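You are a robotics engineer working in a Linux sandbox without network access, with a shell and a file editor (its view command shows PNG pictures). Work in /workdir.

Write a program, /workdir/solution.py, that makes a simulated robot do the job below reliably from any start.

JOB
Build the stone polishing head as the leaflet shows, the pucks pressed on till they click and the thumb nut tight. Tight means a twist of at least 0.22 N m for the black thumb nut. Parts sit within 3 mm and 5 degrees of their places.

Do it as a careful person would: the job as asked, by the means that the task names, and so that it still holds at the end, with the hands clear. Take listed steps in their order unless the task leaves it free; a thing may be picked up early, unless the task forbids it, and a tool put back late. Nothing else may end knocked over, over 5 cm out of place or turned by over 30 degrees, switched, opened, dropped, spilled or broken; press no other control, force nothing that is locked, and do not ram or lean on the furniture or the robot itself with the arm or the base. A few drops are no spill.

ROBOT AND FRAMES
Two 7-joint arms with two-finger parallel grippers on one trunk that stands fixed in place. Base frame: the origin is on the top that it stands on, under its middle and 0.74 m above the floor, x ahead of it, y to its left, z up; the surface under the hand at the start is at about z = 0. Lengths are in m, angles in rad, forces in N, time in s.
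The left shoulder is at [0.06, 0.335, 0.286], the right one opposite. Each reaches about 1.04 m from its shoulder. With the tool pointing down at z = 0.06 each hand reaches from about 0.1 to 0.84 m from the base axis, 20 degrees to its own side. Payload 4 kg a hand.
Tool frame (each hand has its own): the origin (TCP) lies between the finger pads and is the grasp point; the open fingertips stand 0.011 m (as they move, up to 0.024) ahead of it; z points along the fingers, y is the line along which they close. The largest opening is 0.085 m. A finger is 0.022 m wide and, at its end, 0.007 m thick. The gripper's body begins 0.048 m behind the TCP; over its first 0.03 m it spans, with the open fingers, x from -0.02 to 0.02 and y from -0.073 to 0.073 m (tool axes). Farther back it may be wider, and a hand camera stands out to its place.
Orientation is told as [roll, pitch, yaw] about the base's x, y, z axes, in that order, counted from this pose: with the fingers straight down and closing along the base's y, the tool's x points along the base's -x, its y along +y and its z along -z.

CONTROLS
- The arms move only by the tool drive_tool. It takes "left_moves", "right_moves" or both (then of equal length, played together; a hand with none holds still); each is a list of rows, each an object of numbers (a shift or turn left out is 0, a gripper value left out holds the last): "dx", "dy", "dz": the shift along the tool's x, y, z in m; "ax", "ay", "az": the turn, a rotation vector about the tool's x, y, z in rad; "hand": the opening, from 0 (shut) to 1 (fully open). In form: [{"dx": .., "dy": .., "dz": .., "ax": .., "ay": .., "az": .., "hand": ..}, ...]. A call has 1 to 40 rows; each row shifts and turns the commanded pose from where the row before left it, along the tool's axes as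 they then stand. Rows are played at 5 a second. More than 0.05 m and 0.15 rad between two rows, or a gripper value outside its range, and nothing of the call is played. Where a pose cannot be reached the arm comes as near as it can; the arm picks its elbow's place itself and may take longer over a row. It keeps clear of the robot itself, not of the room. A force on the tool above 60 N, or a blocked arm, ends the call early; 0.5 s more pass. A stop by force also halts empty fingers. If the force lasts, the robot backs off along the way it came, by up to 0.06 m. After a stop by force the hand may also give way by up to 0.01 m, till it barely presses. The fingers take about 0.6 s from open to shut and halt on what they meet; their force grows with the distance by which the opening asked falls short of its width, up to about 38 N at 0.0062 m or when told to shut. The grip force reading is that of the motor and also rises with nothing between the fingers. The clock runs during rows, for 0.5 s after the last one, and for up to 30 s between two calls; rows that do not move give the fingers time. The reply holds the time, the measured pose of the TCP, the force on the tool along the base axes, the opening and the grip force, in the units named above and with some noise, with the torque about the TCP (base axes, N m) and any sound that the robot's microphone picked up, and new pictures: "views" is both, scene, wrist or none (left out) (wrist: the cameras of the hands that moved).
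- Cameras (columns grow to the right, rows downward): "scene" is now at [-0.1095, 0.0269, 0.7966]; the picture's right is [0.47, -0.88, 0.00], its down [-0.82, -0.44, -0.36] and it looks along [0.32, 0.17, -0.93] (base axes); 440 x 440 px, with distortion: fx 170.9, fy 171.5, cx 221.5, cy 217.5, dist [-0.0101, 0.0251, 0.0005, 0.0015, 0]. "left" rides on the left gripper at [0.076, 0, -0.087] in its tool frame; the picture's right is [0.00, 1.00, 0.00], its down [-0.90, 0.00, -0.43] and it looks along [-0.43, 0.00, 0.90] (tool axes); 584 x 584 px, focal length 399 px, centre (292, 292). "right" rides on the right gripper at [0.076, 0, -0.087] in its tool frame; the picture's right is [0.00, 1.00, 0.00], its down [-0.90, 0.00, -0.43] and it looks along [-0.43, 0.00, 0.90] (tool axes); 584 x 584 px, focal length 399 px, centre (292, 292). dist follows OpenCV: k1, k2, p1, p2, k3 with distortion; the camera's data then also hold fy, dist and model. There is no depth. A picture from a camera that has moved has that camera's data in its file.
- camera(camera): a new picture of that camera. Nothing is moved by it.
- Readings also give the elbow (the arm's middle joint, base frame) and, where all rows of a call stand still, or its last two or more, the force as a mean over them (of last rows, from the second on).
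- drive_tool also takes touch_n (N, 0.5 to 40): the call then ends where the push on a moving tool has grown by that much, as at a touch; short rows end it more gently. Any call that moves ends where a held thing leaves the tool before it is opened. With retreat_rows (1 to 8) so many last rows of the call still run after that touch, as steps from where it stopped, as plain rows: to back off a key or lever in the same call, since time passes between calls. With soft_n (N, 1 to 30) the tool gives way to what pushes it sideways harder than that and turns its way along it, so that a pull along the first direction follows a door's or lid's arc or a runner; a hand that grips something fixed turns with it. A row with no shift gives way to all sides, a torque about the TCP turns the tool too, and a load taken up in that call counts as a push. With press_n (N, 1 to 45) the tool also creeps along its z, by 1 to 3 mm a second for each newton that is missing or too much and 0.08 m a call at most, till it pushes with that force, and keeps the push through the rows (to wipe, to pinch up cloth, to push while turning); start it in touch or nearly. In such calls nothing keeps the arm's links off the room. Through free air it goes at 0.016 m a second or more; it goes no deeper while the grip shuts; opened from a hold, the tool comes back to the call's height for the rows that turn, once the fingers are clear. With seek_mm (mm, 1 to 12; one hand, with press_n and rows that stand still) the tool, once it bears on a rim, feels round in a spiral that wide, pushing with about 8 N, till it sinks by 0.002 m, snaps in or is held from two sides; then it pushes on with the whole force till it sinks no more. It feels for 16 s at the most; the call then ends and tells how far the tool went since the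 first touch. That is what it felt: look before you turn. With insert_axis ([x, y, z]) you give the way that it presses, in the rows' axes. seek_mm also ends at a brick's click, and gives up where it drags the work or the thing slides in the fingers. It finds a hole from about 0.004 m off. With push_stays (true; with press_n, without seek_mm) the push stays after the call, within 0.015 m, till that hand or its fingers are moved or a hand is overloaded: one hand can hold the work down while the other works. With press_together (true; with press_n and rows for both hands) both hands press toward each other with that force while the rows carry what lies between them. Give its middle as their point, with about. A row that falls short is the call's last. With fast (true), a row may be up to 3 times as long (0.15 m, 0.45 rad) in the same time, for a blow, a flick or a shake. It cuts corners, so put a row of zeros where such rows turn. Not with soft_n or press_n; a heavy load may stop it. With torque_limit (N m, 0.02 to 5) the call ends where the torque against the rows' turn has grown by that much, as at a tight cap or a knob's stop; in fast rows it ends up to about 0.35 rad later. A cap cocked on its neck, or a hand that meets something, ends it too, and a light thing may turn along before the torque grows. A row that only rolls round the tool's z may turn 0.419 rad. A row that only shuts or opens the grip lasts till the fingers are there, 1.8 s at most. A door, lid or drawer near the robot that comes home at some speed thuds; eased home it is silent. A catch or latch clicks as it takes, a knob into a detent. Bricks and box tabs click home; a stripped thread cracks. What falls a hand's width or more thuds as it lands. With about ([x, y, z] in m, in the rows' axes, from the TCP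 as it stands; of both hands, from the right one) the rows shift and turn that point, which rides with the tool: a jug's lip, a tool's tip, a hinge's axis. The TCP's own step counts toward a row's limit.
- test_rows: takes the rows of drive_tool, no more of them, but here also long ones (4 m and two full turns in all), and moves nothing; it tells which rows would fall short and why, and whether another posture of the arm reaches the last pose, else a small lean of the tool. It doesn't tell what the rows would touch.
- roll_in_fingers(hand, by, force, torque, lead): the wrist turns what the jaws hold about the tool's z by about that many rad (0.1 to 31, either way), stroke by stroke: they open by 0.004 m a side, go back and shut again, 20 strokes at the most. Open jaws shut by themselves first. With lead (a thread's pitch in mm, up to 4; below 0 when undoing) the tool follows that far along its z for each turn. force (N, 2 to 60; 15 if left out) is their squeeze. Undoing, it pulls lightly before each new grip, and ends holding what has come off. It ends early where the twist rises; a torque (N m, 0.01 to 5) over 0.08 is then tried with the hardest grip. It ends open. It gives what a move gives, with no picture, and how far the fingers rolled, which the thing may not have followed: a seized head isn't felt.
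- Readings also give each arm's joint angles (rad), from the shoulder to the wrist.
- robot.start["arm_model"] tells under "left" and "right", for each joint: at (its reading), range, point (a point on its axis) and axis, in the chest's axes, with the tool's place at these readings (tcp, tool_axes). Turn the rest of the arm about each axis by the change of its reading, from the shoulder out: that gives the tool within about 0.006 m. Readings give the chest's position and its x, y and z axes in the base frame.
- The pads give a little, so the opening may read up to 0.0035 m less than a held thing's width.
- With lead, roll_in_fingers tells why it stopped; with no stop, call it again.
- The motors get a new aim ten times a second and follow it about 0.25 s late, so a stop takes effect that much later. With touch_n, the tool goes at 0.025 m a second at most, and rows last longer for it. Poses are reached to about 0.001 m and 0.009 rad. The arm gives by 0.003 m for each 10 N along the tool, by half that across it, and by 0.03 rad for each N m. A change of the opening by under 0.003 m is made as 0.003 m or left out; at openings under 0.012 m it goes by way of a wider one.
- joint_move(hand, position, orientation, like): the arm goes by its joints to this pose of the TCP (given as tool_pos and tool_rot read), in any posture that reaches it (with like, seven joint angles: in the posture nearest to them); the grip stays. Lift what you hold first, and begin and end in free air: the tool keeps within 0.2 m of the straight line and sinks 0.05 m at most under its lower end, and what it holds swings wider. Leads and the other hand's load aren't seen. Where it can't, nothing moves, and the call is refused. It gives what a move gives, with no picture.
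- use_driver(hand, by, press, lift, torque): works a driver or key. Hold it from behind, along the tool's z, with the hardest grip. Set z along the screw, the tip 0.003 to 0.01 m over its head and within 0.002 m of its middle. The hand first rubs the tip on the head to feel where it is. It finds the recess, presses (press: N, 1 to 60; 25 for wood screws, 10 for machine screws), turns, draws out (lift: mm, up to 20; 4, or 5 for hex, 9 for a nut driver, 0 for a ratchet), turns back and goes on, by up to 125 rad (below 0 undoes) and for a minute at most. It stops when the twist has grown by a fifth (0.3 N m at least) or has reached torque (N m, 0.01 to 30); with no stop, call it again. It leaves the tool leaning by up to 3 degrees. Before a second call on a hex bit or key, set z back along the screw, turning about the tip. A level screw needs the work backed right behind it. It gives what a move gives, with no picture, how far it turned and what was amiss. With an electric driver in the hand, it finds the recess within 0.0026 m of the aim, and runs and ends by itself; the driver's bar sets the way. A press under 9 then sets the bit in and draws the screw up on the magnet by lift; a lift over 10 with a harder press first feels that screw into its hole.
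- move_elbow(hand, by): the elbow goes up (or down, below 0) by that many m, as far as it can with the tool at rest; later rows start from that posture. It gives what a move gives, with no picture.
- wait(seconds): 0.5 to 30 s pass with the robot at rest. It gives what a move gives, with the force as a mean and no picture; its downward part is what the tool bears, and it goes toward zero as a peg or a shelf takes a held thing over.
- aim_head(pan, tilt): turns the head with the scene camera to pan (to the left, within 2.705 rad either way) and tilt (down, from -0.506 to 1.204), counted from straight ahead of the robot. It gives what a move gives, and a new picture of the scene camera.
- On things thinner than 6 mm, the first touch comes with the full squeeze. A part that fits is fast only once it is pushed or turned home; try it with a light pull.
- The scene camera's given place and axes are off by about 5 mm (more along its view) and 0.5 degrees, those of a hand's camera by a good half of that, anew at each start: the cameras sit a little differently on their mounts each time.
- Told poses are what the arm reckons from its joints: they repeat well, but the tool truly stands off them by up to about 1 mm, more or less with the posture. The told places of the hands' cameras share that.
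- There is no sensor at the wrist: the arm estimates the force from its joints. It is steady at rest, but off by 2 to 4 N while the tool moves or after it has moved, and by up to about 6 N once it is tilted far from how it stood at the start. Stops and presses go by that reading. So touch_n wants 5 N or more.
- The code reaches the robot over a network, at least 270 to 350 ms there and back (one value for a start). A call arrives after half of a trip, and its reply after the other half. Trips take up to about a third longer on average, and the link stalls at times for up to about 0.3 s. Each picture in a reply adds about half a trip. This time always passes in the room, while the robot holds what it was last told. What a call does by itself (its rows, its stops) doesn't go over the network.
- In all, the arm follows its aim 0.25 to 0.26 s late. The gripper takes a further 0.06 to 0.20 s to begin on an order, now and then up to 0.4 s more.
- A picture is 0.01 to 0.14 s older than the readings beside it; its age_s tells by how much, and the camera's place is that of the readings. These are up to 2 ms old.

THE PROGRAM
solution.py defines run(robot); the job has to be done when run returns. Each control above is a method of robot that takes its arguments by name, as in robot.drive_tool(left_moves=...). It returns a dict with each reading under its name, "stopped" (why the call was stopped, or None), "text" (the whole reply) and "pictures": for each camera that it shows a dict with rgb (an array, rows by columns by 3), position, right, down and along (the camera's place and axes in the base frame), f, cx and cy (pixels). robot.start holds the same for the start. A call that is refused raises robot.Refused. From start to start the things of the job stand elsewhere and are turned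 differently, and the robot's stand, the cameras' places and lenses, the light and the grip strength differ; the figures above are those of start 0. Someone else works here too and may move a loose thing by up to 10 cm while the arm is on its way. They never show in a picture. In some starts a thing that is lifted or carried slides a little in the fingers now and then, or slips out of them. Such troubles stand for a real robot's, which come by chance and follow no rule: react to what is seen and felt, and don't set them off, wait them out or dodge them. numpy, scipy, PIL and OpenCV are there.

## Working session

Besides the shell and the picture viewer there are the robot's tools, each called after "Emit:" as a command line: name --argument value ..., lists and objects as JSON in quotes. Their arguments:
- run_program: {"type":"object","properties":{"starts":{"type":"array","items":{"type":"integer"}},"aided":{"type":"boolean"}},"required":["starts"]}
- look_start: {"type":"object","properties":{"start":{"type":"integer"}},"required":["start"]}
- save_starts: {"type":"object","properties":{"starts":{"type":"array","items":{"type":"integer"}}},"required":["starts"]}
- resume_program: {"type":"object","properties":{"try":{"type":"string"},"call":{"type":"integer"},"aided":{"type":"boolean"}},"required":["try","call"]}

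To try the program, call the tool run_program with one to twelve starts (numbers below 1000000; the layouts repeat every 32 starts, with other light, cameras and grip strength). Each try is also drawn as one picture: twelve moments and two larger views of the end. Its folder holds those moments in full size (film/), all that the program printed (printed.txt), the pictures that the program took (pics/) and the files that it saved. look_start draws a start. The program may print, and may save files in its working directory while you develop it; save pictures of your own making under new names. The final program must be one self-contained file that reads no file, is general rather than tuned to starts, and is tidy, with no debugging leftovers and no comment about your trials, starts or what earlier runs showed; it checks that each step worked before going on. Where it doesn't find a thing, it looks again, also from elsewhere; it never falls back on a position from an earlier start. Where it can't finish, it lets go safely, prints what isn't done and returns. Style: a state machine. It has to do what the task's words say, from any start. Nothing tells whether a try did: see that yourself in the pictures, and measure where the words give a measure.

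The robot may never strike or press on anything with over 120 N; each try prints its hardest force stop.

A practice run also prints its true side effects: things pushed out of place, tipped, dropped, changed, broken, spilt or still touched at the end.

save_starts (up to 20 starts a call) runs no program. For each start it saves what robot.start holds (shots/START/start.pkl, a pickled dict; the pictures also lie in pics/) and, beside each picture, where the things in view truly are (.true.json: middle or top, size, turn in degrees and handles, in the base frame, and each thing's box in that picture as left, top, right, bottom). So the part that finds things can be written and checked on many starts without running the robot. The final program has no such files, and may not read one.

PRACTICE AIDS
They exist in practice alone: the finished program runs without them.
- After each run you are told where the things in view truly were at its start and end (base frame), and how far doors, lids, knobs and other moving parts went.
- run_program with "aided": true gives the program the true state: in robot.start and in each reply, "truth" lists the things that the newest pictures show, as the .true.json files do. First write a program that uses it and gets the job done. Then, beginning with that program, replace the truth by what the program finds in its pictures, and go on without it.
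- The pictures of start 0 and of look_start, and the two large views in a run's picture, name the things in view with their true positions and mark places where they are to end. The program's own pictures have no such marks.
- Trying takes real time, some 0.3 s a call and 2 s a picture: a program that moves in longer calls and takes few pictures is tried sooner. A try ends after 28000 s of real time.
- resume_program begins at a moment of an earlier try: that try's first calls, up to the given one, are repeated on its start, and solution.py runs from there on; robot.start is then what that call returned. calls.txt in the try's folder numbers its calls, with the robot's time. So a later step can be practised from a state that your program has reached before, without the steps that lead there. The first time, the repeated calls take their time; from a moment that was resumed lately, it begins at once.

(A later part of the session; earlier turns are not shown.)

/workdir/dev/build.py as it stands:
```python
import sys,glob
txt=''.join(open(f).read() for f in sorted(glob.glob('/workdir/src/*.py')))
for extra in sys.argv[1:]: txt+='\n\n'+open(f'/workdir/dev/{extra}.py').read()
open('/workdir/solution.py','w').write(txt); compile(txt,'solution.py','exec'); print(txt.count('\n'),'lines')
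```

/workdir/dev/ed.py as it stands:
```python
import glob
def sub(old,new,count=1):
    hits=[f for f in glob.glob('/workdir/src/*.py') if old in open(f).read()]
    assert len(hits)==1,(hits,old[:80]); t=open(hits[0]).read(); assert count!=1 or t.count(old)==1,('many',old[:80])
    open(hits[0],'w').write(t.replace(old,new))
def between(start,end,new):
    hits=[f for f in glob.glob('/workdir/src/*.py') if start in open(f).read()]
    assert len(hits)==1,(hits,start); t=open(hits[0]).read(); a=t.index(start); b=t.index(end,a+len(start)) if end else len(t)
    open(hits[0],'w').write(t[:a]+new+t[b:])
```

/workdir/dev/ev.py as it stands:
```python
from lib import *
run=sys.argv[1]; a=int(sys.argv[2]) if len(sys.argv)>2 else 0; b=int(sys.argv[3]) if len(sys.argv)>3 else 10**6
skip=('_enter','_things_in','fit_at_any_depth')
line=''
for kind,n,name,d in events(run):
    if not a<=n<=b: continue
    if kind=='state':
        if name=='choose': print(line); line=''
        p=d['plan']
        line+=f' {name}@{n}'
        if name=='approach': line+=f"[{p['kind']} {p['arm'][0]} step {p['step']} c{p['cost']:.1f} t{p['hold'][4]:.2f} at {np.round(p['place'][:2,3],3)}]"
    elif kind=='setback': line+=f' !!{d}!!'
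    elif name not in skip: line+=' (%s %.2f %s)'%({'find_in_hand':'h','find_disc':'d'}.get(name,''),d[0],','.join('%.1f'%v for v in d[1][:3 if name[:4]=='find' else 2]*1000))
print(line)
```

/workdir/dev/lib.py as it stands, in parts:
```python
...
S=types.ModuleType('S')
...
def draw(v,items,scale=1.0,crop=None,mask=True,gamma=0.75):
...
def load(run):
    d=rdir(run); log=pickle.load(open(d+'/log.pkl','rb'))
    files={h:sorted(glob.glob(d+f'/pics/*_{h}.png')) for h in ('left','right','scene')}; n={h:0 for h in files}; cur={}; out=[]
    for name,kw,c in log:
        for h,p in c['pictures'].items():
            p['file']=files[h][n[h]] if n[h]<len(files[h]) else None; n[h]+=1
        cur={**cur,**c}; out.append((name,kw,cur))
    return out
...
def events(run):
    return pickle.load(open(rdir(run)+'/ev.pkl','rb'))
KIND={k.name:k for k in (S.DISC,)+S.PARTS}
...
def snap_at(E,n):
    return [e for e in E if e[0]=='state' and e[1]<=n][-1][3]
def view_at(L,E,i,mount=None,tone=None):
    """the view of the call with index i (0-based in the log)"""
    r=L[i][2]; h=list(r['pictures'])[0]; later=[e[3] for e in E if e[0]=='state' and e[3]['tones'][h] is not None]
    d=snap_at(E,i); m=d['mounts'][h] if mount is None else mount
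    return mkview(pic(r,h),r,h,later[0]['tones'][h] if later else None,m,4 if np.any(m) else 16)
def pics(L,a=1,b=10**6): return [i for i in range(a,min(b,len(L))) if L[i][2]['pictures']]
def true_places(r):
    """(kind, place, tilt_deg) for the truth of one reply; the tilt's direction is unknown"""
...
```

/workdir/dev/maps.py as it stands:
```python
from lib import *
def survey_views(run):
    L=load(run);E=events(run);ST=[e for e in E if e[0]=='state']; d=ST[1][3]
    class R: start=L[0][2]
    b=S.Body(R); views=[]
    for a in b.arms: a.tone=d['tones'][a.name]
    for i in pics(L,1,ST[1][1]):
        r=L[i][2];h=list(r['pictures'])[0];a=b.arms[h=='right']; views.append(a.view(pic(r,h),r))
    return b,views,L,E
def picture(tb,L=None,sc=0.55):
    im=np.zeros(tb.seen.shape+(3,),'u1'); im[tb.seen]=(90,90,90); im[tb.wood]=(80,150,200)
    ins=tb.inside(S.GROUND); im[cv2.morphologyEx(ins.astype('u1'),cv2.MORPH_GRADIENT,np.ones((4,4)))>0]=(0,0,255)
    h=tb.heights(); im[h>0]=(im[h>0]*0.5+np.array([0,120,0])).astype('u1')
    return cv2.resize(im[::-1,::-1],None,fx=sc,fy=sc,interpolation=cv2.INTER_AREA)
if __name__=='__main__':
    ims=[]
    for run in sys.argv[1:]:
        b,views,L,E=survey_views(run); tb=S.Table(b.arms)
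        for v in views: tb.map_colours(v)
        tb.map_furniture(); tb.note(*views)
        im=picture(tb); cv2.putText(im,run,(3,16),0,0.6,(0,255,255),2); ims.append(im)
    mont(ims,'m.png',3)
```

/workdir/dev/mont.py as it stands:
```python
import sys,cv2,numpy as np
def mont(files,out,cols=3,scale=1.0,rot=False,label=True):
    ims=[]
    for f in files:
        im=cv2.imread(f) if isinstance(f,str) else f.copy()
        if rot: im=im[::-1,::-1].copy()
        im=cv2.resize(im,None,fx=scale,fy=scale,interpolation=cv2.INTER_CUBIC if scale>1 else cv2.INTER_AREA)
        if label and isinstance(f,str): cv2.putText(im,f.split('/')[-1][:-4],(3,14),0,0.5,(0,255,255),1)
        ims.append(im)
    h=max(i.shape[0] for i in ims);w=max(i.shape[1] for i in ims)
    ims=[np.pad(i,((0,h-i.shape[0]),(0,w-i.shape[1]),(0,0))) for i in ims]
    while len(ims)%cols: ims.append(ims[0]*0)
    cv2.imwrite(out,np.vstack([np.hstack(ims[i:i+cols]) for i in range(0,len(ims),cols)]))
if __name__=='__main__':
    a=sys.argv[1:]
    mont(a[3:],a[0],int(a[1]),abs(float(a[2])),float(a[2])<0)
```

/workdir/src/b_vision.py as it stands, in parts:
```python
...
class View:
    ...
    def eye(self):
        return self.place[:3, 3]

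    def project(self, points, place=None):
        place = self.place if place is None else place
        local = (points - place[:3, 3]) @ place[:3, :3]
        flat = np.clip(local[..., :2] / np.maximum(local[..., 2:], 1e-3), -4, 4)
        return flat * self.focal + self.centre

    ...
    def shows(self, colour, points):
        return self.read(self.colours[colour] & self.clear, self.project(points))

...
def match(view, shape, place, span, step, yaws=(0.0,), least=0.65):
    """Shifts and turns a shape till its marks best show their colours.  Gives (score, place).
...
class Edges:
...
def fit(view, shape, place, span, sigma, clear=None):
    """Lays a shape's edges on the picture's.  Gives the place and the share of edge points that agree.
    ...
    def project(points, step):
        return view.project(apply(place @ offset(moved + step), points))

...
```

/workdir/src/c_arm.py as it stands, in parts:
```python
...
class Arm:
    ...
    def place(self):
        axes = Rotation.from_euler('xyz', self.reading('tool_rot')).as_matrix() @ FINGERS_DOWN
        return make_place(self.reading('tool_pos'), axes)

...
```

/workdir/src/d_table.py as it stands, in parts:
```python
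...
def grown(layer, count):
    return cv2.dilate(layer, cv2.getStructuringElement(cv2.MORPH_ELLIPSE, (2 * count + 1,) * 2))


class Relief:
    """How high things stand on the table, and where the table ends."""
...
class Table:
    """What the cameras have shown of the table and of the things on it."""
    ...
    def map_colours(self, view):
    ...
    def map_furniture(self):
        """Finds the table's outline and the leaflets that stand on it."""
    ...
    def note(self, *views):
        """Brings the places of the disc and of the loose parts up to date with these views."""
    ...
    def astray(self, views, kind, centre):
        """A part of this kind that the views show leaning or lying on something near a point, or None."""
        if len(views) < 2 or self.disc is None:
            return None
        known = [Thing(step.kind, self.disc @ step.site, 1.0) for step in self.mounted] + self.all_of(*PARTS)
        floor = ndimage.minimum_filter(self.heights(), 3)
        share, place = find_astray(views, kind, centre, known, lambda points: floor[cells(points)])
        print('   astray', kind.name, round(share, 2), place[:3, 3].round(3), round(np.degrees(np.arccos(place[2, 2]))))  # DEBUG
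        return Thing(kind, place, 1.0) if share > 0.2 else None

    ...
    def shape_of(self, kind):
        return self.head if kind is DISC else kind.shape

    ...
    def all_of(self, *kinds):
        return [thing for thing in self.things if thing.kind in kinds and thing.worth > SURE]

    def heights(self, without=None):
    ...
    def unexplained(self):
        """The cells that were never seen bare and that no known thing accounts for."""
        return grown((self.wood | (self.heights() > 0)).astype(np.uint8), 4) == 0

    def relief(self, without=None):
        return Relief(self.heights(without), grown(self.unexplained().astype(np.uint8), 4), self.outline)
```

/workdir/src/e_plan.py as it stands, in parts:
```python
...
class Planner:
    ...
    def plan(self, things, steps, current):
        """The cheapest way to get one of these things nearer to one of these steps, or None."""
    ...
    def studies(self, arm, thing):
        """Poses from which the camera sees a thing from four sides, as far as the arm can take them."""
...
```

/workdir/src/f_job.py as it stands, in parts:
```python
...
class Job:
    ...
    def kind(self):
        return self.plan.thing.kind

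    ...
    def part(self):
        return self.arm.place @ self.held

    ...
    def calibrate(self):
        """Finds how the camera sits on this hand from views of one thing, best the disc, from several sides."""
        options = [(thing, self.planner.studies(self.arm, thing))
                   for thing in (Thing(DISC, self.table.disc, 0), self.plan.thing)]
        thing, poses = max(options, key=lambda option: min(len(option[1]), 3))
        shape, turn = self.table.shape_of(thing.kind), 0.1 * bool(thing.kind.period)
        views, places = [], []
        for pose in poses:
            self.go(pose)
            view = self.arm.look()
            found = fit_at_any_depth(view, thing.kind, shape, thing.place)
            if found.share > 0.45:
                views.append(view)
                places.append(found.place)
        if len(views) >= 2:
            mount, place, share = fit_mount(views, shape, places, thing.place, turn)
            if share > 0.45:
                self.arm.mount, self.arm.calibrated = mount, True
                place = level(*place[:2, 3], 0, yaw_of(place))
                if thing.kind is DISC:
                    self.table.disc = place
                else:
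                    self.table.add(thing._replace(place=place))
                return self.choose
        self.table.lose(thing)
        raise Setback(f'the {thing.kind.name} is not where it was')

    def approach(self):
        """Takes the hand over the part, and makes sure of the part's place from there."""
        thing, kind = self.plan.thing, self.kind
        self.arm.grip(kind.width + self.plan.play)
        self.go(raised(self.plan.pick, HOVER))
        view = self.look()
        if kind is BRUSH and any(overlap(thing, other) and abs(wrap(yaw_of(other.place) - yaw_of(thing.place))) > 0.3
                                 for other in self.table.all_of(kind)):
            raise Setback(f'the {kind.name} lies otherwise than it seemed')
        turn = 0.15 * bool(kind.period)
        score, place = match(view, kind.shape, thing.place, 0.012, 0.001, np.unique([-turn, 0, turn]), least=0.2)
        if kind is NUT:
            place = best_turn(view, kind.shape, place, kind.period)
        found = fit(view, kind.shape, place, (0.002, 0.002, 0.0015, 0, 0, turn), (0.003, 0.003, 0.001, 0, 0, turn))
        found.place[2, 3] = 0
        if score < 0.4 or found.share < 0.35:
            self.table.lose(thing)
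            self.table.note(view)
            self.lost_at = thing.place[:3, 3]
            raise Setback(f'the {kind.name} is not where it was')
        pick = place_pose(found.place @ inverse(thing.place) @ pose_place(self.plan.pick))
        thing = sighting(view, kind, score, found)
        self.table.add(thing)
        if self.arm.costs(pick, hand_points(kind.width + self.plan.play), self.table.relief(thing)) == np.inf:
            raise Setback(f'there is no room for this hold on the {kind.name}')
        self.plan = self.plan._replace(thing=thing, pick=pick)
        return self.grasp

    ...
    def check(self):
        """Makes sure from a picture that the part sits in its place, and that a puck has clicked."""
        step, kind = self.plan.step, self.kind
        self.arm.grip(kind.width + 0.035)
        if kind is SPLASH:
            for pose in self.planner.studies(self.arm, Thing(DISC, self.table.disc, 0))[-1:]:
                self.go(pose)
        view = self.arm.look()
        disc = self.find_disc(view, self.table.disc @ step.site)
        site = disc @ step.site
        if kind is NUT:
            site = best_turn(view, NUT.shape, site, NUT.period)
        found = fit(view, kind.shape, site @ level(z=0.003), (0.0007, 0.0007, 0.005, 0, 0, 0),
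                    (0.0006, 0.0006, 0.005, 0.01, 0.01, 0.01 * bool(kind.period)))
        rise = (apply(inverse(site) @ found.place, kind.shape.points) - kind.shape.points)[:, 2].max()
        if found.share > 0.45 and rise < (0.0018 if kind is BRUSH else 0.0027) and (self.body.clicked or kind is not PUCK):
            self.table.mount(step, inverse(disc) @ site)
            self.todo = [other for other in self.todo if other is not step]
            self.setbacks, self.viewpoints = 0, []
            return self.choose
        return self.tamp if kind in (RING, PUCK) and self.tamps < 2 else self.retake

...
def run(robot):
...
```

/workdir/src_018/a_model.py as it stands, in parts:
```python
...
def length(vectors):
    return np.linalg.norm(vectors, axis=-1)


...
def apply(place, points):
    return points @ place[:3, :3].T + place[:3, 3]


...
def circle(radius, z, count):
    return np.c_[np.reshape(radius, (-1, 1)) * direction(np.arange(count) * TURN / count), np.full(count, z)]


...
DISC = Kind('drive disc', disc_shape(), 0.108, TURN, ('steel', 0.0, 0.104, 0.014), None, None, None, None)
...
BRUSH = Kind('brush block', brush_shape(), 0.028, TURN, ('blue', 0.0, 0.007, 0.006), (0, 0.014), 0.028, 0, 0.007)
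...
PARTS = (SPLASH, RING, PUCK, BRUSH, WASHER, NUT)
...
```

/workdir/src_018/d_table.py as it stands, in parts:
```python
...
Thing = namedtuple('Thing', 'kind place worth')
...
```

```bash
cd /workdir/dev; python3 - <<'EOF'
from ed import *
between("        options = [(thing, self.planner.studies(self.arm, thing))","        shape, turn = self.table.shape_of(thing.kind), 0.1","""        thing, poses = self.plan.thing, []
        parts = sorted(self.table.all_of(*PARTS), key=lambda part: -part.worth)
        for other in [Thing(DISC, self.table.disc, 0), *parts]:
            if len(poses) < 3 and len(studies := self.planner.studies(self.arm, other)) > len(poses):
                thing, poses = other, studies
""")
sub("if score < 0.4 or found.share < 0.35:","if score < 0.6 or found.share < 0.35:")
sub("(0.0018 if kind is BRUSH else 0.0027)","(0.002 if kind is BRUSH else 0.0027)")
sub("""        floor = ndimage.minimum_filter(self.heights(), 3)
""","""        floor = ndimage.minimum_filter(self.heights(), 3) + self.unexplained()  # What lay there all along is not ours.
""")
sub("""        return grown((self.wood | (self.heights() > 0)).astype(np.uint8), 4) == 0

    def relief(self, without=None):
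        return Relief(self.heights(without), grown(self.unexplained().astype(np.uint8), 4), self.outline)""",
"""        return grown(1 - grown((self.wood | (self.heights() > 0)).astype(np.uint8), 4), 4) > 0

    def relief(self, without=None):
        return Relief(self.heights(without), self.unexplained(), self.outline)""")
EOF
python3 - <<'EOF'
from lib import *
import cProfile,pstats
from maps import survey_views
b,views,L,E=survey_views('18:58'); tb=S.Table(b.arms)
for v in views: tb.map_colours(v)
tb.map_furniture()
cProfile.run('tb.note(*views)','/tmp/p'); pstats.Stats('/tmp/p').sort_stats('cumtime').print_stats(8)
print([(t.kind.name[:5],t.place[:2,3].round(2).tolist(),round(t.worth,2)) for t in tb.things])
EOF
```

```text
Thu Dec 24 23:43:40 2026    /tmp/p

         1466337 function calls in 43.235 seconds

   Ordered by: cumulative time
   List reduced from 231 to 8 due to restriction <8>

   ncalls  tottime  percall  cumtime  percall filename:lineno(function)
        1    0.000    0.000   43.235   43.235 {built-in method builtins.exec}
        1    0.000    0.000   43.235   43.235 <string>:1(<module>)
        1    0.002    0.002   43.235   43.235 /workdir/src/d_table.py:131(note)
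      113    0.002    0.000   43.223    0.383 /workdir/src/d_table.py:152(_things_in)
      192    0.011    0.000   38.584    0.201 {built-in method builtins.max}
        9    0.000    0.000   38.584    4.287 /workdir/src/b_vision.py:254(best_turn)
     1540    0.040    0.000   38.418    0.025 /workdir/src/b_vision.py:256(strength)
     5356    0.713    0.000   35.732    0.007 /workdir/src/a_model.py:154(hides)


[('puck', [-0.09, 0.12], np.float64(0.14)), ('puck', [0.24, -0.08], np.float64(1.03)), ('splas', [0.73, 0.0], np.float64(0.09)), ('cushi', [0.12, 0.25], np.float64(1.59)), ('puck', [0.11, -0.21], np.float64(1.08)), ('brush', [0.13, 0.01], np.float64(0.49)), ('cushi', [0.11, -0.1], np.float64(1.05)), ('puck', [0.27, 0.01], np.float64(1.1)), ('puck', [-0.15, 0.14], np.float64(0.09)), ('brush', [0.22, 0.33], np.float64(1.03)), ('brush', [-0.12, -0.01], np.float64(0.11)), ('brush', [0.37, 0.21], np.float64(0.97)), ('washe', [0.04, 0.12], np.float64(1.49)), ('thumb', [0.2, 0.1], np.float64(1.33)), ('cushi', [0.25, 0.22], np.float64(1.6))]
```

```bash
cd /workdir; python3 dev/build.py harness
```

```text
1936 lines
```

Emit:
run_program --starts '[75,92,65,69,90,41,39,45,51,55]' --aided true

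```text
start 75: the program ran to its end; ended at 1205 s after 549 calls; force stops 0; side effects: none; picture: runs/020_start75/film.png
truly, at the start (base frame, m): drive disc middle [0.244, 0.584, 0.022], turned -93.0 degrees; red cushion ring middle [-0.055, 0.382, 0.005], turned 86.0 degrees; red cushion ring middle [0.281, 0.425, 0.005], turned -88.0 degrees; red cushion ring middle [0.119, 0.213, 0.005], turned 23.0 degrees; blue brush block middle [0.359, 0.34, 0.017], turned -84.0 degrees; blue brush block middle [0.296, 0.138, 0.017], turned -79.0 degrees; blue brush block middle [0.328, 0.238, 0.017], turned -153.0 degrees; brass clamp washer middle [0.002, 0.467, 0.005], turned 61.0 degrees; yellow splash ring middle [0.189, 0.885, 0.014], turned 39.0 degrees; green polishing puck middle [0.23, 0.275, 0.011], turned 13.0 degrees; green polishing puck middle [0.211, 0.135, 0.011], turned -178.0 degrees; black thumb nut middle [0.257, 0.057, 0.008], turned -87.0 degrees; polishing head leaflet middle [0.576, 0.525, 0.133], turned -93.0 degrees; blue lens middle [0.314, -0.075, 0.013], turned -90.0 degrees; white reflector middle [0.242, -0.075, 0.015], turned -90.0 degrees; parts rest middle [0.242, -0.075, 0.005], turned -90.0 degrees
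truly, at the end (base frame, m): drive disc middle [0.244, 0.584, 0.022], turned -93.0 degrees; red cushion ring middle [0.206, 0.526, 0.023], turned -48.0 degrees; red cushion ring middle [0.212, 0.647, 0.023], turned 150.0 degrees; blue brush block middle [0.269, 0.535, 0.035], turned -63.0 degrees; blue brush block middle [0.274, 0.63, 0.035], turned 56.0 degrees; blue brush block middle [0.19, 0.587, 0.035], turned 177.0 degrees; brass clamp washer middle [0.244, 0.584, 0.028], turned -21.0 degrees; yellow splash ring middle [0.244, 0.584, 0.021], turned -4.0 degrees; green polishing puck middle [0.212, 0.647, 0.039], turned 99.0 degrees; green polishing puck middle [0.314, 0.58, 0.039], turned -81.0 degrees; green polishing puck middle [0.206, 0.526, 0.039], turned 28.0 degrees; black thumb nut middle [0.244, 0.584, 0.041], turned 20.0 degrees
carry: the cushion ring is not between the fingers
   astray cushion ring 0.02 [0.067 0.415 0.085] 38
approach: the cushion ring is not where it was
approach: the cushion ring is not where it was
approach: the cushion ring is not where it was
The polishing head is built.
calls 550 pics 102 cpu 98

start 92: the program ran to its end; ended at 1389 s after 640 calls; force stops 0; side effects: none; picture: runs/020_start92/film.png
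truly, at the start (base frame, m): drive disc middle [0.31, 0.614, 0.022], turned -95.0 degrees; red cushion ring middle [0.468, 0.261, 0.005], turned -144.0 degrees; blue brush block middle [0.057, 0.595, 0.017], turned 37.0 degrees; blue brush block middle [0.488, 0.343, 0.017], turned -169.0 degrees; blue brush block middle [0.462, 0.423, 0.017], turned 148.0 degrees; brass clamp washer middle [0.023, 0.431, 0.005], turned 41.0 degrees; yellow splash ring middle [0.26, 0.903, 0.014], turned 43.0 degrees; green polishing puck middle [0.313, 0.44, 0.011], turned 38.0 degrees; green polishing puck middle [0.333, 0.238, 0.011], turned 67.0 degrees; green polishing puck middle [0.135, 0.262, 0.011], turned 98.0 degrees; black thumb nut middle [0.345, 0.314, 0.008], turned -160.0 degrees; polishing head leaflet middle [0.61, 0.716, 0.133], turned -103.0 degrees; blue lens middle [0.364, -0.025, 0.013], turned -90.0 degrees; white reflector middle [0.292, -0.025, 0.015], turned -90.0 degrees; parts rest middle [0.292, -0.025, 0.005], turned -90.0 degrees; green lamp board middle [0.22, -0.025, 0.012], turned -90.0 degrees
truly, at the end (base frame, m): drive disc middle [0.344, 0.674, 0.022], turned -96.0 degrees; red cushion ring middle [0.315, 0.738, 0.023], turned -169.0 degrees; red cushion ring middle [0.303, 0.618, 0.023], turned -81.0 degrees; blue brush block middle [0.375, 0.719, 0.035], turned 54.0 degrees; blue brush block middle [0.29, 0.68, 0.035], turned 174.0 degrees; blue brush block middle [0.366, 0.624, 0.035], turned -66.0 degrees; brass clamp washer middle [0.343, 0.675, 0.028], turned -50.0 degrees; yellow splash ring middle [0.344, 0.674, 0.021], turned 48.0 degrees; green polishing puck middle [0.303, 0.617, 0.039], turned 72.0 degrees; green polishing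 puck middle [0.413, 0.667, 0.039], turned 132.0 degrees; green polishing puck middle [0.315, 0.738, 0.039], turned -158.0 degrees; black thumb nut middle [0.344, 0.674, 0.041], turned 16.0 degrees
align: the drive disc is not where it was
carry: stopped in row 3 (left hand): the held thing left the tool; the commanded pose is now the measured one
retake: the brush block does not sit right
approach: the washer is not where it was
carry: stopped in row 5 (left hand): the held thing left the tool; the commanded pose is now the measured one
approach: the thumb nut is not where it was
align: stopped in row 7 (left hand): the held thing left the tool; the commanded pose is now the measured one
   astray splash ring 0.35 [0.336 0.689 0.011] 1
align: the drive disc is not where it was
The polishing head is built.
calls 641 pics 125 cpu 142

start 65: the program ran to its end; ended at 1053 s after 481 calls; force stops 0; side effects: none; picture: runs/020_start65/film.png
truly, at the start (base frame, m): drive disc middle [0.295, 0.564, 0.022], turned -91.0 degrees; red cushion ring middle [0.518, 0.181, 0.005], turned -79.0 degrees; red cushion ring middle [0.374, 0.394, 0.005], turned -16.0 degrees; red cushion ring middle [0.156, 0.375, 0.005], turned -66.0 degrees; blue brush block middle [0.324, 0.23, 0.017], turned -137.0 degrees; blue brush block middle [0.154, 0.219, 0.017], turned 9.0 degrees; blue brush block middle [0.359, 0.072, 0.017], turned -149.0 degrees; brass clamp washer middle [0.057, 0.443, 0.005], turned 46.0 degrees; yellow splash ring middle [0.31, 0.837, 0.014], turned 13.0 degrees; green polishing puck middle [0.52, 0.323, 0.011], turned -168.0 degrees; green polishing puck middle [0.297, 0.37, 0.011], turned -72.0 degrees; green polishing puck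 middle [0.438, 0.298, 0.011], turned 72.0 degrees; black thumb nut middle [0.114, 0.062, 0.008], turned -95.0 degrees; polishing head leaflet middle [0.61, 0.64, 0.133], turned -90.0 degrees; blue lens middle [0.314, -0.075, 0.013], turned -90.0 degrees; white reflector middle [0.242, -0.075, 0.015], turned -90.0 degrees
truly, at the end (base frame, m): drive disc middle [0.295, 0.564, 0.022], turned -91.0 degrees; red cushion ring middle [0.26, 0.626, 0.023], turned -29.0 degrees; red cushion ring middle [0.259, 0.504, 0.023], turned -36.0 degrees; blue brush block middle [0.322, 0.516, 0.035], turned -61.0 degrees; blue brush block middle [0.323, 0.611, 0.035], turned 59.0 degrees; blue brush block middle [0.241, 0.564, 0.035], turned 179.0 degrees; brass clamp washer middle [0.294, 0.564, 0.028], turned -35.0 degrees; yellow splash ring middle [0.294, 0.564, 0.021], turned 2.0 degrees; green polishing puck middle [0.365, 0.563, 0.039], turned -129.0 degrees; green polishing puck middle [0.259, 0.504, 0.039], turned -43.0 degrees; green polishing puck middle [0.26, 0.625, 0.039], turned 131.0 degrees; black thumb nut middle [0.295, 0.564, 0.041], turned 121.0 degrees
approach: the brush block is not where it was
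approach: there is no room for this hold on the washer
The polishing head is built.
calls 482 pics 95 cpu 82

start 69: the program ran to its end; ended at 1010 s after 447 calls; force stops 0; side effects: none; picture: runs/020_start69/film.png
truly, at the start (base frame, m): drive disc middle [0.51, 0.05, 0.022], turned 94.0 degrees; red cushion ring middle [0.258, 0.127, 0.005], turned 45.0 degrees; red cushion ring middle [0.256, -0.065, 0.005], turned -4.0 degrees; red cushion ring middle [0.092, 0.047, 0.005], turned 7.0 degrees; blue brush block middle [0.235, 0.013, 0.017], turned -160.0 degrees; blue brush block middle [0.137, -0.045, 0.017], turned -142.0 degrees; blue brush block middle [0.222, 0.218, 0.017], turned -33.0 degrees; brass clamp washer middle [0.333, 0.037, 0.005], turned -17.0 degrees; yellow splash ring middle [0.795, 0.068, 0.014], turned -113.0 degrees; green polishing puck middle [0.347, 0.277, 0.011], turned -67.0 degrees; green polishing puck middle [0.034, 0.234, 0.011], turned -32.0 degrees; green polishing puck middle [0.025, -0.12, 0.011], turned 42.0 degrees; black thumb nut middle [0.153, -0.119, 0.008], turned -139.0 degrees; polishing head leaflet middle [0.533, -0.284, 0.133], turned 178.0 degrees
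truly, at the end (base frame, m): drive disc middle [0.511, 0.05, 0.022], turned 94.0 degrees; red cushion ring middle [0.542, 0.112, 0.023], turned 39.0 degrees; blue brush block middle [0.481, 0.094, 0.035], turned 124.0 degrees; blue brush block middle [0.566, 0.053, 0.035], turned 4.0 degrees; blue brush block middle [0.487, 0.001, 0.035], turned -117.0 degrees; brass clamp washer middle [0.511, 0.05, 0.028], turned -64.0 degrees; yellow splash ring middle [0.511, 0.05, 0.021], turned -79.0 degrees; green polishing puck middle [0.441, 0.045, 0.039], turned -84.0 degrees; green polishing puck middle [0.542, 0.112, 0.039], turned 22.0 degrees; green polishing puck middle [0.55, -0.009, 0.039], turned 28.0 degrees; black thumb nut middle [0.511, 0.05, 0.041], turned -170.0 degrees
The polishing head is built.
calls 448 pics 88 cpu 88

start 90: the program ran to its end; ended at 1125 s after 497 calls; force stops 0; side effects: none; picture: runs/020_start90/film.png
truly, at the start (base frame, m): drive disc middle [0.439, -0.015, 0.022], turned -16.0 degrees; red cushion ring middle [0.122, 0.252, 0.005], turned 167.0 degrees; red cushion ring middle [0.105, -0.105, 0.005], turned -29.0 degrees; red cushion ring middle [0.249, 0.219, 0.005], turned -64.0 degrees; blue brush block middle [0.383, 0.207, 0.017], turned 143.0 degrees; blue brush block middle [0.224, 0.341, 0.017], turned -111.0 degrees; blue brush block middle [0.11, 0.003, 0.017], turned 13.0 degrees; brass clamp washer middle [0.042, 0.124, 0.005], turned -30.0 degrees; yellow splash ring middle [0.739, -0.008, 0.014], turned 124.0 degrees; green polishing puck middle [0.261, 0.006, 0.011], turned -82.0 degrees; green polishing puck middle [0.238, -0.083, 0.011], turned -113.0 degrees; green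 polishing puck middle [0.105, -0.212, 0.011], turned 80.0 degrees; black thumb nut middle [0.199, 0.098, 0.008], turned 9.0 degrees; polishing head leaflet middle [0.466, -0.317, 0.133], turned -174.0 degrees
truly, at the end (base frame, m): drive disc middle [0.44, -0.014, 0.022], turned -16.0 degrees; red cushion ring middle [0.46, 0.053, 0.023], turned -79.0 degrees; red cushion ring middle [0.489, -0.065, 0.023], turned 2.0 degrees; red cushion ring middle [0.372, -0.031, 0.023], turned -121.0 degrees; blue brush block middle [0.402, 0.026, 0.035], turned 134.0 degrees; blue brush block middle [0.426, -0.066, 0.035], turned -106.0 degrees; yellow splash ring middle [0.44, -0.014, 0.021], turned 157.0 degrees; green polishing puck middle [0.46, 0.053, 0.039], turned -98.0 degrees; green polishing puck middle [0.372, -0.031, 0.039], turned -120.0 degrees; green polishing puck middle [0.489, -0.065, 0.039], turned -17.0 degrees
grasp: the thumb nut is not between the fingers
approach: the thumb nut is not where it was
The polishing head is built.
calls 498 pics 92 cpu 98

start 41: the program ran to its end; ended at 1015 s after 459 calls; force stops 0; side effects: none; picture: runs/020_start41/film.png
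truly, at the start (base frame, m): drive disc middle [0.429, 0.229, 0.022], turned -121.0 degrees; red cushion ring middle [0.187, 0.152, 0.005], turned -26.0 degrees; red cushion ring middle [0.298, 0.36, 0.005], turned -105.0 degrees; red cushion ring middle [0.128, 0.202, 0.005], turned 71.0 degrees; blue brush block middle [0.215, -0.137, 0.017], turned -106.0 degrees; blue brush block middle [0.051, -0.114, 0.017], turned -105.0 degrees; blue brush block middle [0.345, -0.036, 0.017], turned 31.0 degrees; brass clamp washer middle [0.13, -0.218, 0.005], turned -68.0 degrees; yellow splash ring middle [0.627, 0.404, 0.014], turned 44.0 degrees; green polishing puck middle [0.29, 0.069, 0.011], turned 167.0 degrees; green polishing puck middle [0.228, 0.015, 0.011], turned 138.0 degrees; green polishing puck middle [0.012, 0.205, 0.011], turned 155.0 degrees; black thumb nut middle [0.149, -0.023, 0.008], turned -119.0 degrees; polishing head leaflet middle [0.538, -0.054, 0.133], turned -134.0 degrees
truly, at the end (base frame, m): drive disc middle [0.429, 0.229, 0.022], turned -121.0 degrees; red cushion ring middle [0.489, 0.192, 0.023], turned -47.0 degrees; red cushion ring middle [0.431, 0.299, 0.023], turned -96.0 degrees; blue brush block middle [0.427, 0.175, 0.035], turned -91.0 degrees; blue brush block middle [0.477, 0.255, 0.035], turned 28.0 degrees; blue brush block middle [0.382, 0.258, 0.035], turned 149.0 degrees; brass clamp washer middle [0.43, 0.229, 0.028], turned -50.0 degrees; yellow splash ring middle [0.43, 0.229, 0.021], turned 13.0 degrees; green polishing puck middle [0.368, 0.195, 0.039], turned 166.0 degrees; green polishing puck middle [0.489, 0.193, 0.039], turned 127.0 degrees; green polishing puck middle [0.431, 0.299, 0.039],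 turned 73.0 degrees; black thumb nut middle [0.429, 0.229, 0.041], turned -98.0 degrees
carry: stopped in row 3 (right hand): the held thing left the tool; the commanded pose is now the measured one
carry: stopped in row 5 (left hand): the held thing left the tool; the commanded pose is now the measured one
The polishing head is built.
calls 460 pics 92 cpu 84

start 39: the program ran to its end; ended at 1090 s after 482 calls; force stops 0; side effects: none; picture: runs/020_start39/film.png
truly, at the start (base frame, m): drive disc middle [0.34, 0.583, 0.022], turned 179.0 degrees; red cushion ring middle [0.348, 0.212, 0.005], turned -167.0 degrees; red cushion ring middle [0.565, 0.185, 0.005], turned -114.0 degrees; red cushion ring middle [0.089, 0.237, 0.005], turned 149.0 degrees; blue brush block middle [0.235, 0.174, 0.017], turned -99.0 degrees; blue brush block middle [0.415, 0.39, 0.017], turned -47.0 degrees; brass clamp washer middle [0.129, 0.072, 0.005], turned 44.0 degrees; yellow splash ring middle [0.293, 0.833, 0.014], turned 95.0 degrees; green polishing puck middle [0.303, 0.372, 0.011], turned 153.0 degrees; green polishing puck middle [0.475, 0.166, 0.011], turned -46.0 degrees; green polishing puck middle [0.317, 0.055, 0.011], turned 82.0 degrees; black thumb nut middle [0.261, 0.254, 0.008], turned -79.0 degrees; blue lens middle [0.364, -0.125, 0.013], turned -90.0 degrees; white reflector middle [0.292, -0.125, 0.015], turned -90.0 degrees; parts rest middle [0.292, -0.125, 0.005], turned -90.0 degrees; green lamp board middle [0.22, -0.125, 0.012], turned -90.0 degrees
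truly, at the end (base frame, m): drive disc middle [0.34, 0.582, 0.022], turned 179.0 degrees; red cushion ring middle [0.401, 0.616, 0.023], turned -118.0 degrees; red cushion ring middle [0.28, 0.618, 0.023], turned -36.0 degrees; red cushion ring middle [0.339, 0.512, 0.023], turned -172.0 degrees; blue brush block middle [0.292, 0.556, 0.035], turned -151.0 degrees; blue brush block middle [0.386, 0.554, 0.035], turned -31.0 degrees; blue brush block middle [0.341, 0.636, 0.035], turned 89.0 degrees; brass clamp washer middle [0.34, 0.583, 0.028], turned 137.0 degrees; yellow splash ring middle [0.34, 0.583, 0.021], turned 74.0 degrees; green polishing puck middle [0.338, 0.512, 0.039], turned 172.0 degrees; green polishing puck middle [0.401, 0.616, 0.039], turned 14.0 degrees; green polishing puck middle [0.28, 0.619, 0.039], turned 180.0 degrees; black thumb nut middle [0.34, 0.582, 0.041], turned -66.0 degrees
grasp: the washer is not between the fingers
approach: the washer is not where it was
The polishing head is built.
calls 483 pics 88 cpu 61

start 45: the program ran to its end; ended at 1198 s after 534 calls; force stops 0; side effects: none; picture: runs/020_start45/film.png
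truly, at the start (base frame, m): drive disc middle [0.333, 0.648, 0.022], turned -18.0 degrees; red cushion ring middle [0.357, 0.191, 0.005], turned -145.0 degrees; red cushion ring middle [0.389, 0.121, 0.005], turned 92.0 degrees; red cushion ring middle [0.171, 0.238, 0.005], turned 63.0 degrees; blue brush block middle [0.485, 0.443, 0.017], turned -96.0 degrees; blue brush block middle [0.244, 0.443, 0.017], turned 84.0 degrees; blue brush block middle [0.477, 0.25, 0.017], turned 124.0 degrees; brass clamp washer middle [0.213, 0.341, 0.005], turned 71.0 degrees; yellow splash ring middle [0.302, 0.956, 0.014], turned -76.0 degrees; green polishing puck middle [0.016, 0.24, 0.011], turned 159.0 degrees; green polishing puck middle [0.343, 0.321, 0.011], turned -176.0 degrees; black thumb nut middle [0.428, 0.358, 0.008], turned 80.0 degrees; polishing head leaflet middle [0.648, 0.58, 0.133], turned -88.0 degrees; blue lens middle [0.364, -0.025, 0.013], turned -90.0 degrees; white reflector middle [0.292, -0.025, 0.015], turned -90.0 degrees; parts rest middle [0.292, -0.025, 0.005], turned -90.0 degrees
truly, at the end (base frame, m): drive disc middle [0.333, 0.648, 0.022], turned -18.0 degrees; red cushion ring middle [0.355, 0.715, 0.023], turned -53.0 degrees; red cushion ring middle [0.265, 0.634, 0.023], turned 105.0 degrees; blue brush block middle [0.386, 0.659, 0.035], turned 12.0 degrees; blue brush block middle [0.296, 0.689, 0.035], turned 132.0 degrees; blue brush block middle [0.316, 0.597, 0.035], turned -108.0 degrees; brass clamp washer middle [0.333, 0.648, 0.028], turned 103.0 degrees; yellow splash ring middle [0.333, 0.649, 0.021], turned -124.0 degrees; green polishing puck middle [0.265, 0.633, 0.039], turned -79.0 degrees; green polishing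 puck middle [0.355, 0.715, 0.039], turned -123.0 degrees; green polishing puck middle [0.38, 0.596, 0.039], turned -29.0 degrees; black thumb nut middle [0.333, 0.648, 0.041], turned 148.0 degrees
approach: the puck is not where it was
approach: the puck is not where it was
approach: the puck is not where it was
approach: the puck is not where it was
approach: the puck is not where it was
approach: the puck is not where it was
approach: the puck is not where it was
approach: the puck is not where it was
The polishing head is built.
calls 535 pics 97 cpu 93

start 51: the program ran to its end; ended at 685 s after 284 calls; force stops 0; side effects: none; picture: runs/020_start51/film.png
truly, at the start (base frame, m): drive disc middle [0.247, 0.522, 0.022], turned -94.0 degrees; red cushion ring middle [0.042, 0.496, 0.005], turned 171.0 degrees; red cushion ring middle [0.338, 0.317, 0.005], turned 150.0 degrees; red cushion ring middle [0.173, 0.328, 0.005], turned -104.0 degrees; blue brush block middle [0.48, 0.259, 0.017], turned -159.0 degrees; blue brush block middle [0.449, 0.12, 0.017], turned 11.0 degrees; blue brush block middle [0.152, 0.26, 0.017], turned 179.0 degrees; brass clamp washer middle [0.188, 0.083, 0.005], turned -128.0 degrees; yellow splash ring middle [0.307, 0.853, 0.014], turned -75.0 degrees; green polishing puck middle [0.429, 0.52, 0.011], turned 39.0 degrees; green polishing puck middle [0.22, 0.173, 0.011], turned 95.0 degrees; green polishing puck middle [0.254, 0.275, 0.011], turned -28.0 degrees; black thumb nut middle [0.344, 0.166, 0.008], turned 35.0 degrees; polishing head leaflet middle [0.607, 0.534, 0.133], turned -84.0 degrees; blue lens middle [0.314, -0.125, 0.013], turned -90.0 degrees; white reflector middle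 [0.242, -0.125, 0.015], turned -90.0 degrees
truly, at the end (base frame, m): drive disc middle [0.247, 0.522, 0.022], turned -94.0 degrees; red cushion ring middle [0.317, 0.518, 0.023], turned -179.0 degrees; red cushion ring middle [0.5, 0.469, 0.021], turned -124.0 degrees; blue brush block middle [0.48, 0.259, 0.017], turned -159.0 degrees; blue brush block middle [0.449, 0.12, 0.017], turned 11.0 degrees; blue brush block middle [0.152, 0.26, 0.017], turned 179.0 degrees; brass clamp washer middle [0.188, 0.083, 0.005], turned -128.0 degrees; yellow splash ring middle [0.307, 0.853, 0.014], turned -75.0 degrees; green polishing puck middle [0.429, 0.52, 0.011], turned 39.0 degrees; green polishing puck middle [0.22, 0.173, 0.011], turned 95.0 degrees; green polishing puck middle [0.254, 0.275, 0.011], turned -28.0 degrees; black thumb nut middle [0.343, 0.166, 0.008], turned 34.0 degrees
approach: the cushion ring is not where it was
approach: the cushion ring is not where it was
approach: the cushion ring is not where it was
retake: the cushion ring does not sit right
carry: stopped in row 8 (left hand): the held thing left the tool; the commanded pose is now the measured one
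   astray cushion ring 0.08 [0.495 0.455 0.049] 86
Not done: cushion ring, puck, puck, puck, brush block, brush block, brush block, washer, thumb nut, splash ring
calls 285 pics 67 cpu 123

start 55: the program ran to its end; ended at 1096 s after 505 calls; force stops 0; side effects: none; picture: runs/020_start55/film.png
truly, at the start (base frame, m): drive disc middle [0.354, 0.474, 0.022], turned -94.0 degrees; red cushion ring middle [0.165, 0.16, 0.005], turned 101.0 degrees; red cushion ring middle [0.158, 0.315, 0.005], turned 137.0 degrees; red cushion ring middle [0.387, 0.24, 0.005], turned 166.0 degrees; blue brush block middle [0.465, 0.299, 0.017], turned -86.0 degrees; blue brush block middle [0.435, 0.014, 0.017], turned 106.0 degrees; blue brush block middle [0.458, 0.151, 0.017], turned -157.0 degrees; brass clamp washer middle [0.309, 0.233, 0.005], turned 8.0 degrees; yellow splash ring middle [0.242, 0.764, 0.014], turned 91.0 degrees; green polishing puck middle [0.041, 0.158, 0.011], turned -72.0 degrees; green polishing puck middle [0.332, 0.084, 0.011], turned -98.0 degrees; green polishing puck middle [0.351, 0.314, 0.011], turned 0.0 degrees; black thumb nut middle [0.205, -0.003, 0.008], turned -145.0 degrees; polishing head leaflet middle [0.636, 0.428, 0.133], turned -91.0 degrees; blue lens middle [0.364, -0.175, 0.013], turned -90.0 degrees; white reflector middle [0.292, -0.175, 0.015], turned -90.0 degrees
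truly, at the end (base frame, m): drive disc middle [0.355, 0.474, 0.022], turned -94.0 degrees; red cushion ring middle [0.425, 0.47, 0.023], turned 179.0 degrees; red cushion ring middle [0.316, 0.416, 0.023], turned -69.0 degrees; red cushion ring middle [0.324, 0.537, 0.023], turned 177.0 degrees; blue brush block middle [0.386, 0.52, 0.035], turned 56.0 degrees; blue brush block middle [0.301, 0.478, 0.035], turned 176.0 degrees; blue brush block middle [0.379, 0.425, 0.035], turned -64.0 degrees; brass clamp washer middle [0.355, 0.473, 0.028], turned 54.0 degrees; yellow splash ring middle [0.356, 0.474, 0.021], turned 37.0 degrees; green polishing puck middle [0.315, 0.417, 0.039], turned 4.0 degrees; green polishing puck middle [0.324, 0.537, 0.039], turned -22.0 degrees; green polishing puck middle [0.425, 0.469, 0.039], turned 56.0 degrees; black thumb nut middle [0.355, 0.474, 0.041], turned -69.0 degrees
grasp: the cushion ring is not between the fingers
approach: the cushion ring is not where it was
retake: the brush block does not sit right
The polishing head is built.
calls 506 pics 92 cpu 74
```

```bash
cd /workdir/dev; for s in 75 45 51 65; do python3 ev.py 20:$s | grep 'approach@[0-9]*\[[^]]*\] *\(([^)]*)\)\? *!!' | cut -c1-200; done; cat > t_appr.py <<'EOF'
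from lib import *
ims=[]
for arg in sys.argv[1:]:
    run,i=arg.split('@'); i=int(i); L=load(run);E=events(run); i=pics(L,i)[0]; d=snap_at(E,i); v=view_at(L,E,i); kind=KIND[d['plan']['kind']]
    turn=0.15*bool(kind.period); sc,pl=S.match(v,kind.shape,d['plan']['place'],0.012,0.001,np.unique([-turn,0,turn]),least=0.2)
    f=S.fit(v,kind.shape,pl,(0.002,0.002,0.0015,0,0,turn),(0.003,0.003,0.001,0,0,turn))
    T=min([p for k,p,t in true_places(L[i][2]) if k is kind] or [np.eye(4)],key=lambda p:S.length(p[:2,3]-pl[:2,3]))
    print(arg,'score %.2f share %.2f'%(sc,f.share),'plan',((d['plan']['place']-T)[:2,3]*1e3).round(1),'match',((pl-T)[:2,3]*1e3).round(1),'fit',((f.place-T)[:2,3]*1e3).round(1),'mount',d['mounts'][d['plan']['arm']].round(4))
    im=draw(v,[(kind.shape,f.place)],1.0,(T[:3,3],330)); 
    for c,pts in kind.shape.marks:
        for u,ok in zip(v.project(S.apply(pl,pts)),v.shows(c,S.apply(pl,pts))):
            q=(330/2-(u-v.project(T[:3,3]))).astype(int); cv2.circle(im,tuple(q.tolist()),2,(0,255,0) if ok else (0,0,255),-1)
    cv2.putText(im,arg,(3,16),0,0.6,(0,255,255),2); ims.append(im)
mont(ims,'m.png',4)
EOF
```

```text
(no output)
```

```bash
cd /workdir/dev; cat > setbacks.py <<'EOF'
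from lib import *
for run in sys.argv[1:]:
    E=events(run); ST=[e for e in E if e[0]=='state']
    for e in E:
        if e[0]=='setback':
            st=[s for s in ST if s[1]<=e[1] and s[2]==e[2]][-1]; p=st[3]['plan']
            print(f'{run}@{st[1]}',e[2],e[3][:50],'|',p and (p['arm'][0],p['place'][:2,3].round(3).tolist(),round(float(p['hold'][4]),2),p['step']))
EOF
python3 setbacks.py 20:75 20:45 20:51 20:65 20:92
```

```text
20:75@47 carry the cushion ring is not between the fingers | ('l', [0.282, 0.425], 0.1, 2)
20:75@160 approach the cushion ring is not where it was | ('l', [-0.055, 0.381], 0.51, None)
20:75@167 approach the cushion ring is not where it was | ('l', [-0.055, 0.381], 0.44, None)
20:75@173 approach the cushion ring is not where it was | ('l', [-0.055, 0.381], 0.44, None)
20:45@212 approach the puck is not where it was | ('l', [0.017, 0.239], 0.58, 3)
20:45@223 approach the puck is not where it was | ('l', [0.018, 0.235], 0.58, 3)
20:45@229 approach the puck is not where it was | ('l', [0.016, 0.24], 0.58, 3)
20:45@235 approach the puck is not where it was | ('l', [0.016, 0.24], 0.58, 3)
20:45@241 approach the puck is not where it was | ('l', [0.016, 0.24], 0.58, 3)
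20:45@247 approach the puck is not where it was | ('l', [0.016, 0.24], 0.58, 3)
20:45@253 approach the puck is not where it was | ('l', [0.016, 0.24], 0.58, 3)
20:45@259 approach the puck is not where it was | ('l', [0.016, 0.24], 0.58, 3)
20:51@135 approach the cushion ring is not where it was | ('l', [0.345, 0.151], 0.0, 0)
20:51@145 approach the cushion ring is not where it was | ('l', [0.345, 0.151], 0.0, 0)
20:51@151 approach the cushion ring is not where it was | ('l', [0.349, 0.149], 0.0, 0)
20:51@201 retake the cushion ring does not sit right | ('l', [0.349, 0.15], 0.0, 0)
20:51@231 carry stopped in row 8 (left hand): the held thing left  | ('l', [0.349, 0.15], 0.0, 0)
20:65@197 approach the brush block is not where it was | ('l', [0.346, 0.063], 0.0, 6)
20:65@320 approach there is no room for this hold on the washer | ('l', [0.056, 0.443], 0.44, None)
20:92@51 align the drive disc is not where it was | ('l', [0.468, 0.261], 0.0, 0)
20:92@126 carry stopped in row 3 (left hand): the held thing left  | ('l', [0.165, 0.416], 0.37, None)
20:92@336 retake the brush block does not sit right | ('l', [0.45, 0.43], 0.0, 7)
20:92@376 approach the washer is not where it was | ('l', [0.022, 0.431], 0.51, None)
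20:92@434 carry stopped in row 5 (left hand): the held thing left  | ('l', [0.345, 0.314], 0.0, 10)
20:92@444 approach the thumb nut is not where it was | ('l', [0.39, 0.55], 0.0, 10)
20:92@558 align stopped in row 7 (left hand): the held thing left  | ('l', [0.261, 0.903], 0.0, 11)
20:92@596 align the drive disc is not where it was | ('l', [0.4, 0.426], 0.0, 11)
```

```bash
cd /workdir/dev; python3 t_appr.py 20:75@160 20:75@173 20:45@212 20:45@241 20:51@135 20:51@151 20:92@376 20:65@197
```

```text
20:75@160 score 1.00 share 0.24 plan [-0.5 -0.5] match [-2.4  6. ] fit [-1.5  6.3] mount [ 0.0007  0.0003  0.0042 -0.0018  0.001   0.0021]
20:75@173 score 1.00 share 0.26 plan [ 0.4 -0.6] match [-7.1  0.3] fit [-6.2  1.5] mount [ 0.0007  0.0003  0.0042 -0.0018  0.001   0.0021]
20:45@212 score 1.00 share 0.31 plan [ 0.7 -1.1] match [ 1.7 -6.3] fit [ 2.1 -5.4] mount [-0.0001 -0.0007 -0.0032 -0.0024 -0.0018  0.0012]
20:45@241 score 1.00 share 0.30 plan [ 0.2 -0.4] match [ 1.2 -6.4] fit [ 2.1 -5.6] mount [-0.0001 -0.0007 -0.0032 -0.0024 -0.0018  0.0012]
20:51@135 score 0.65 share 0.28 plan [-4.3  2.9] match [-4.7  3.8] fit [-3.5  2.5] mount [ 0.001  -0.002  -0.0002 -0.0014  0.001   0.0024]
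20:51@151 score 0.70 share 0.25 plan [-0.1  1.4] match [-8.1  1.4] fit [-4.4  0.6] mount [ 0.001  -0.002  -0.0002 -0.0014  0.001   0.0024]
20:92@376 score 1.00 share 0.20 plan [-0.5 -0.3] match [-3.3  7. ] fit [-2.6  5.9] mount [ 0.0022  0.0005  0.0009 -0.0017 -0.0026 -0.0004]
20:65@197 score 0.00 share 0.03 plan [ 83.1 -49.1] match [ 83.1 -49.1] fit [ 83.3 -49.3] mount [ 0.0009  0.0035 -0.0013  0.0033 -0.0012  0.0028]
```

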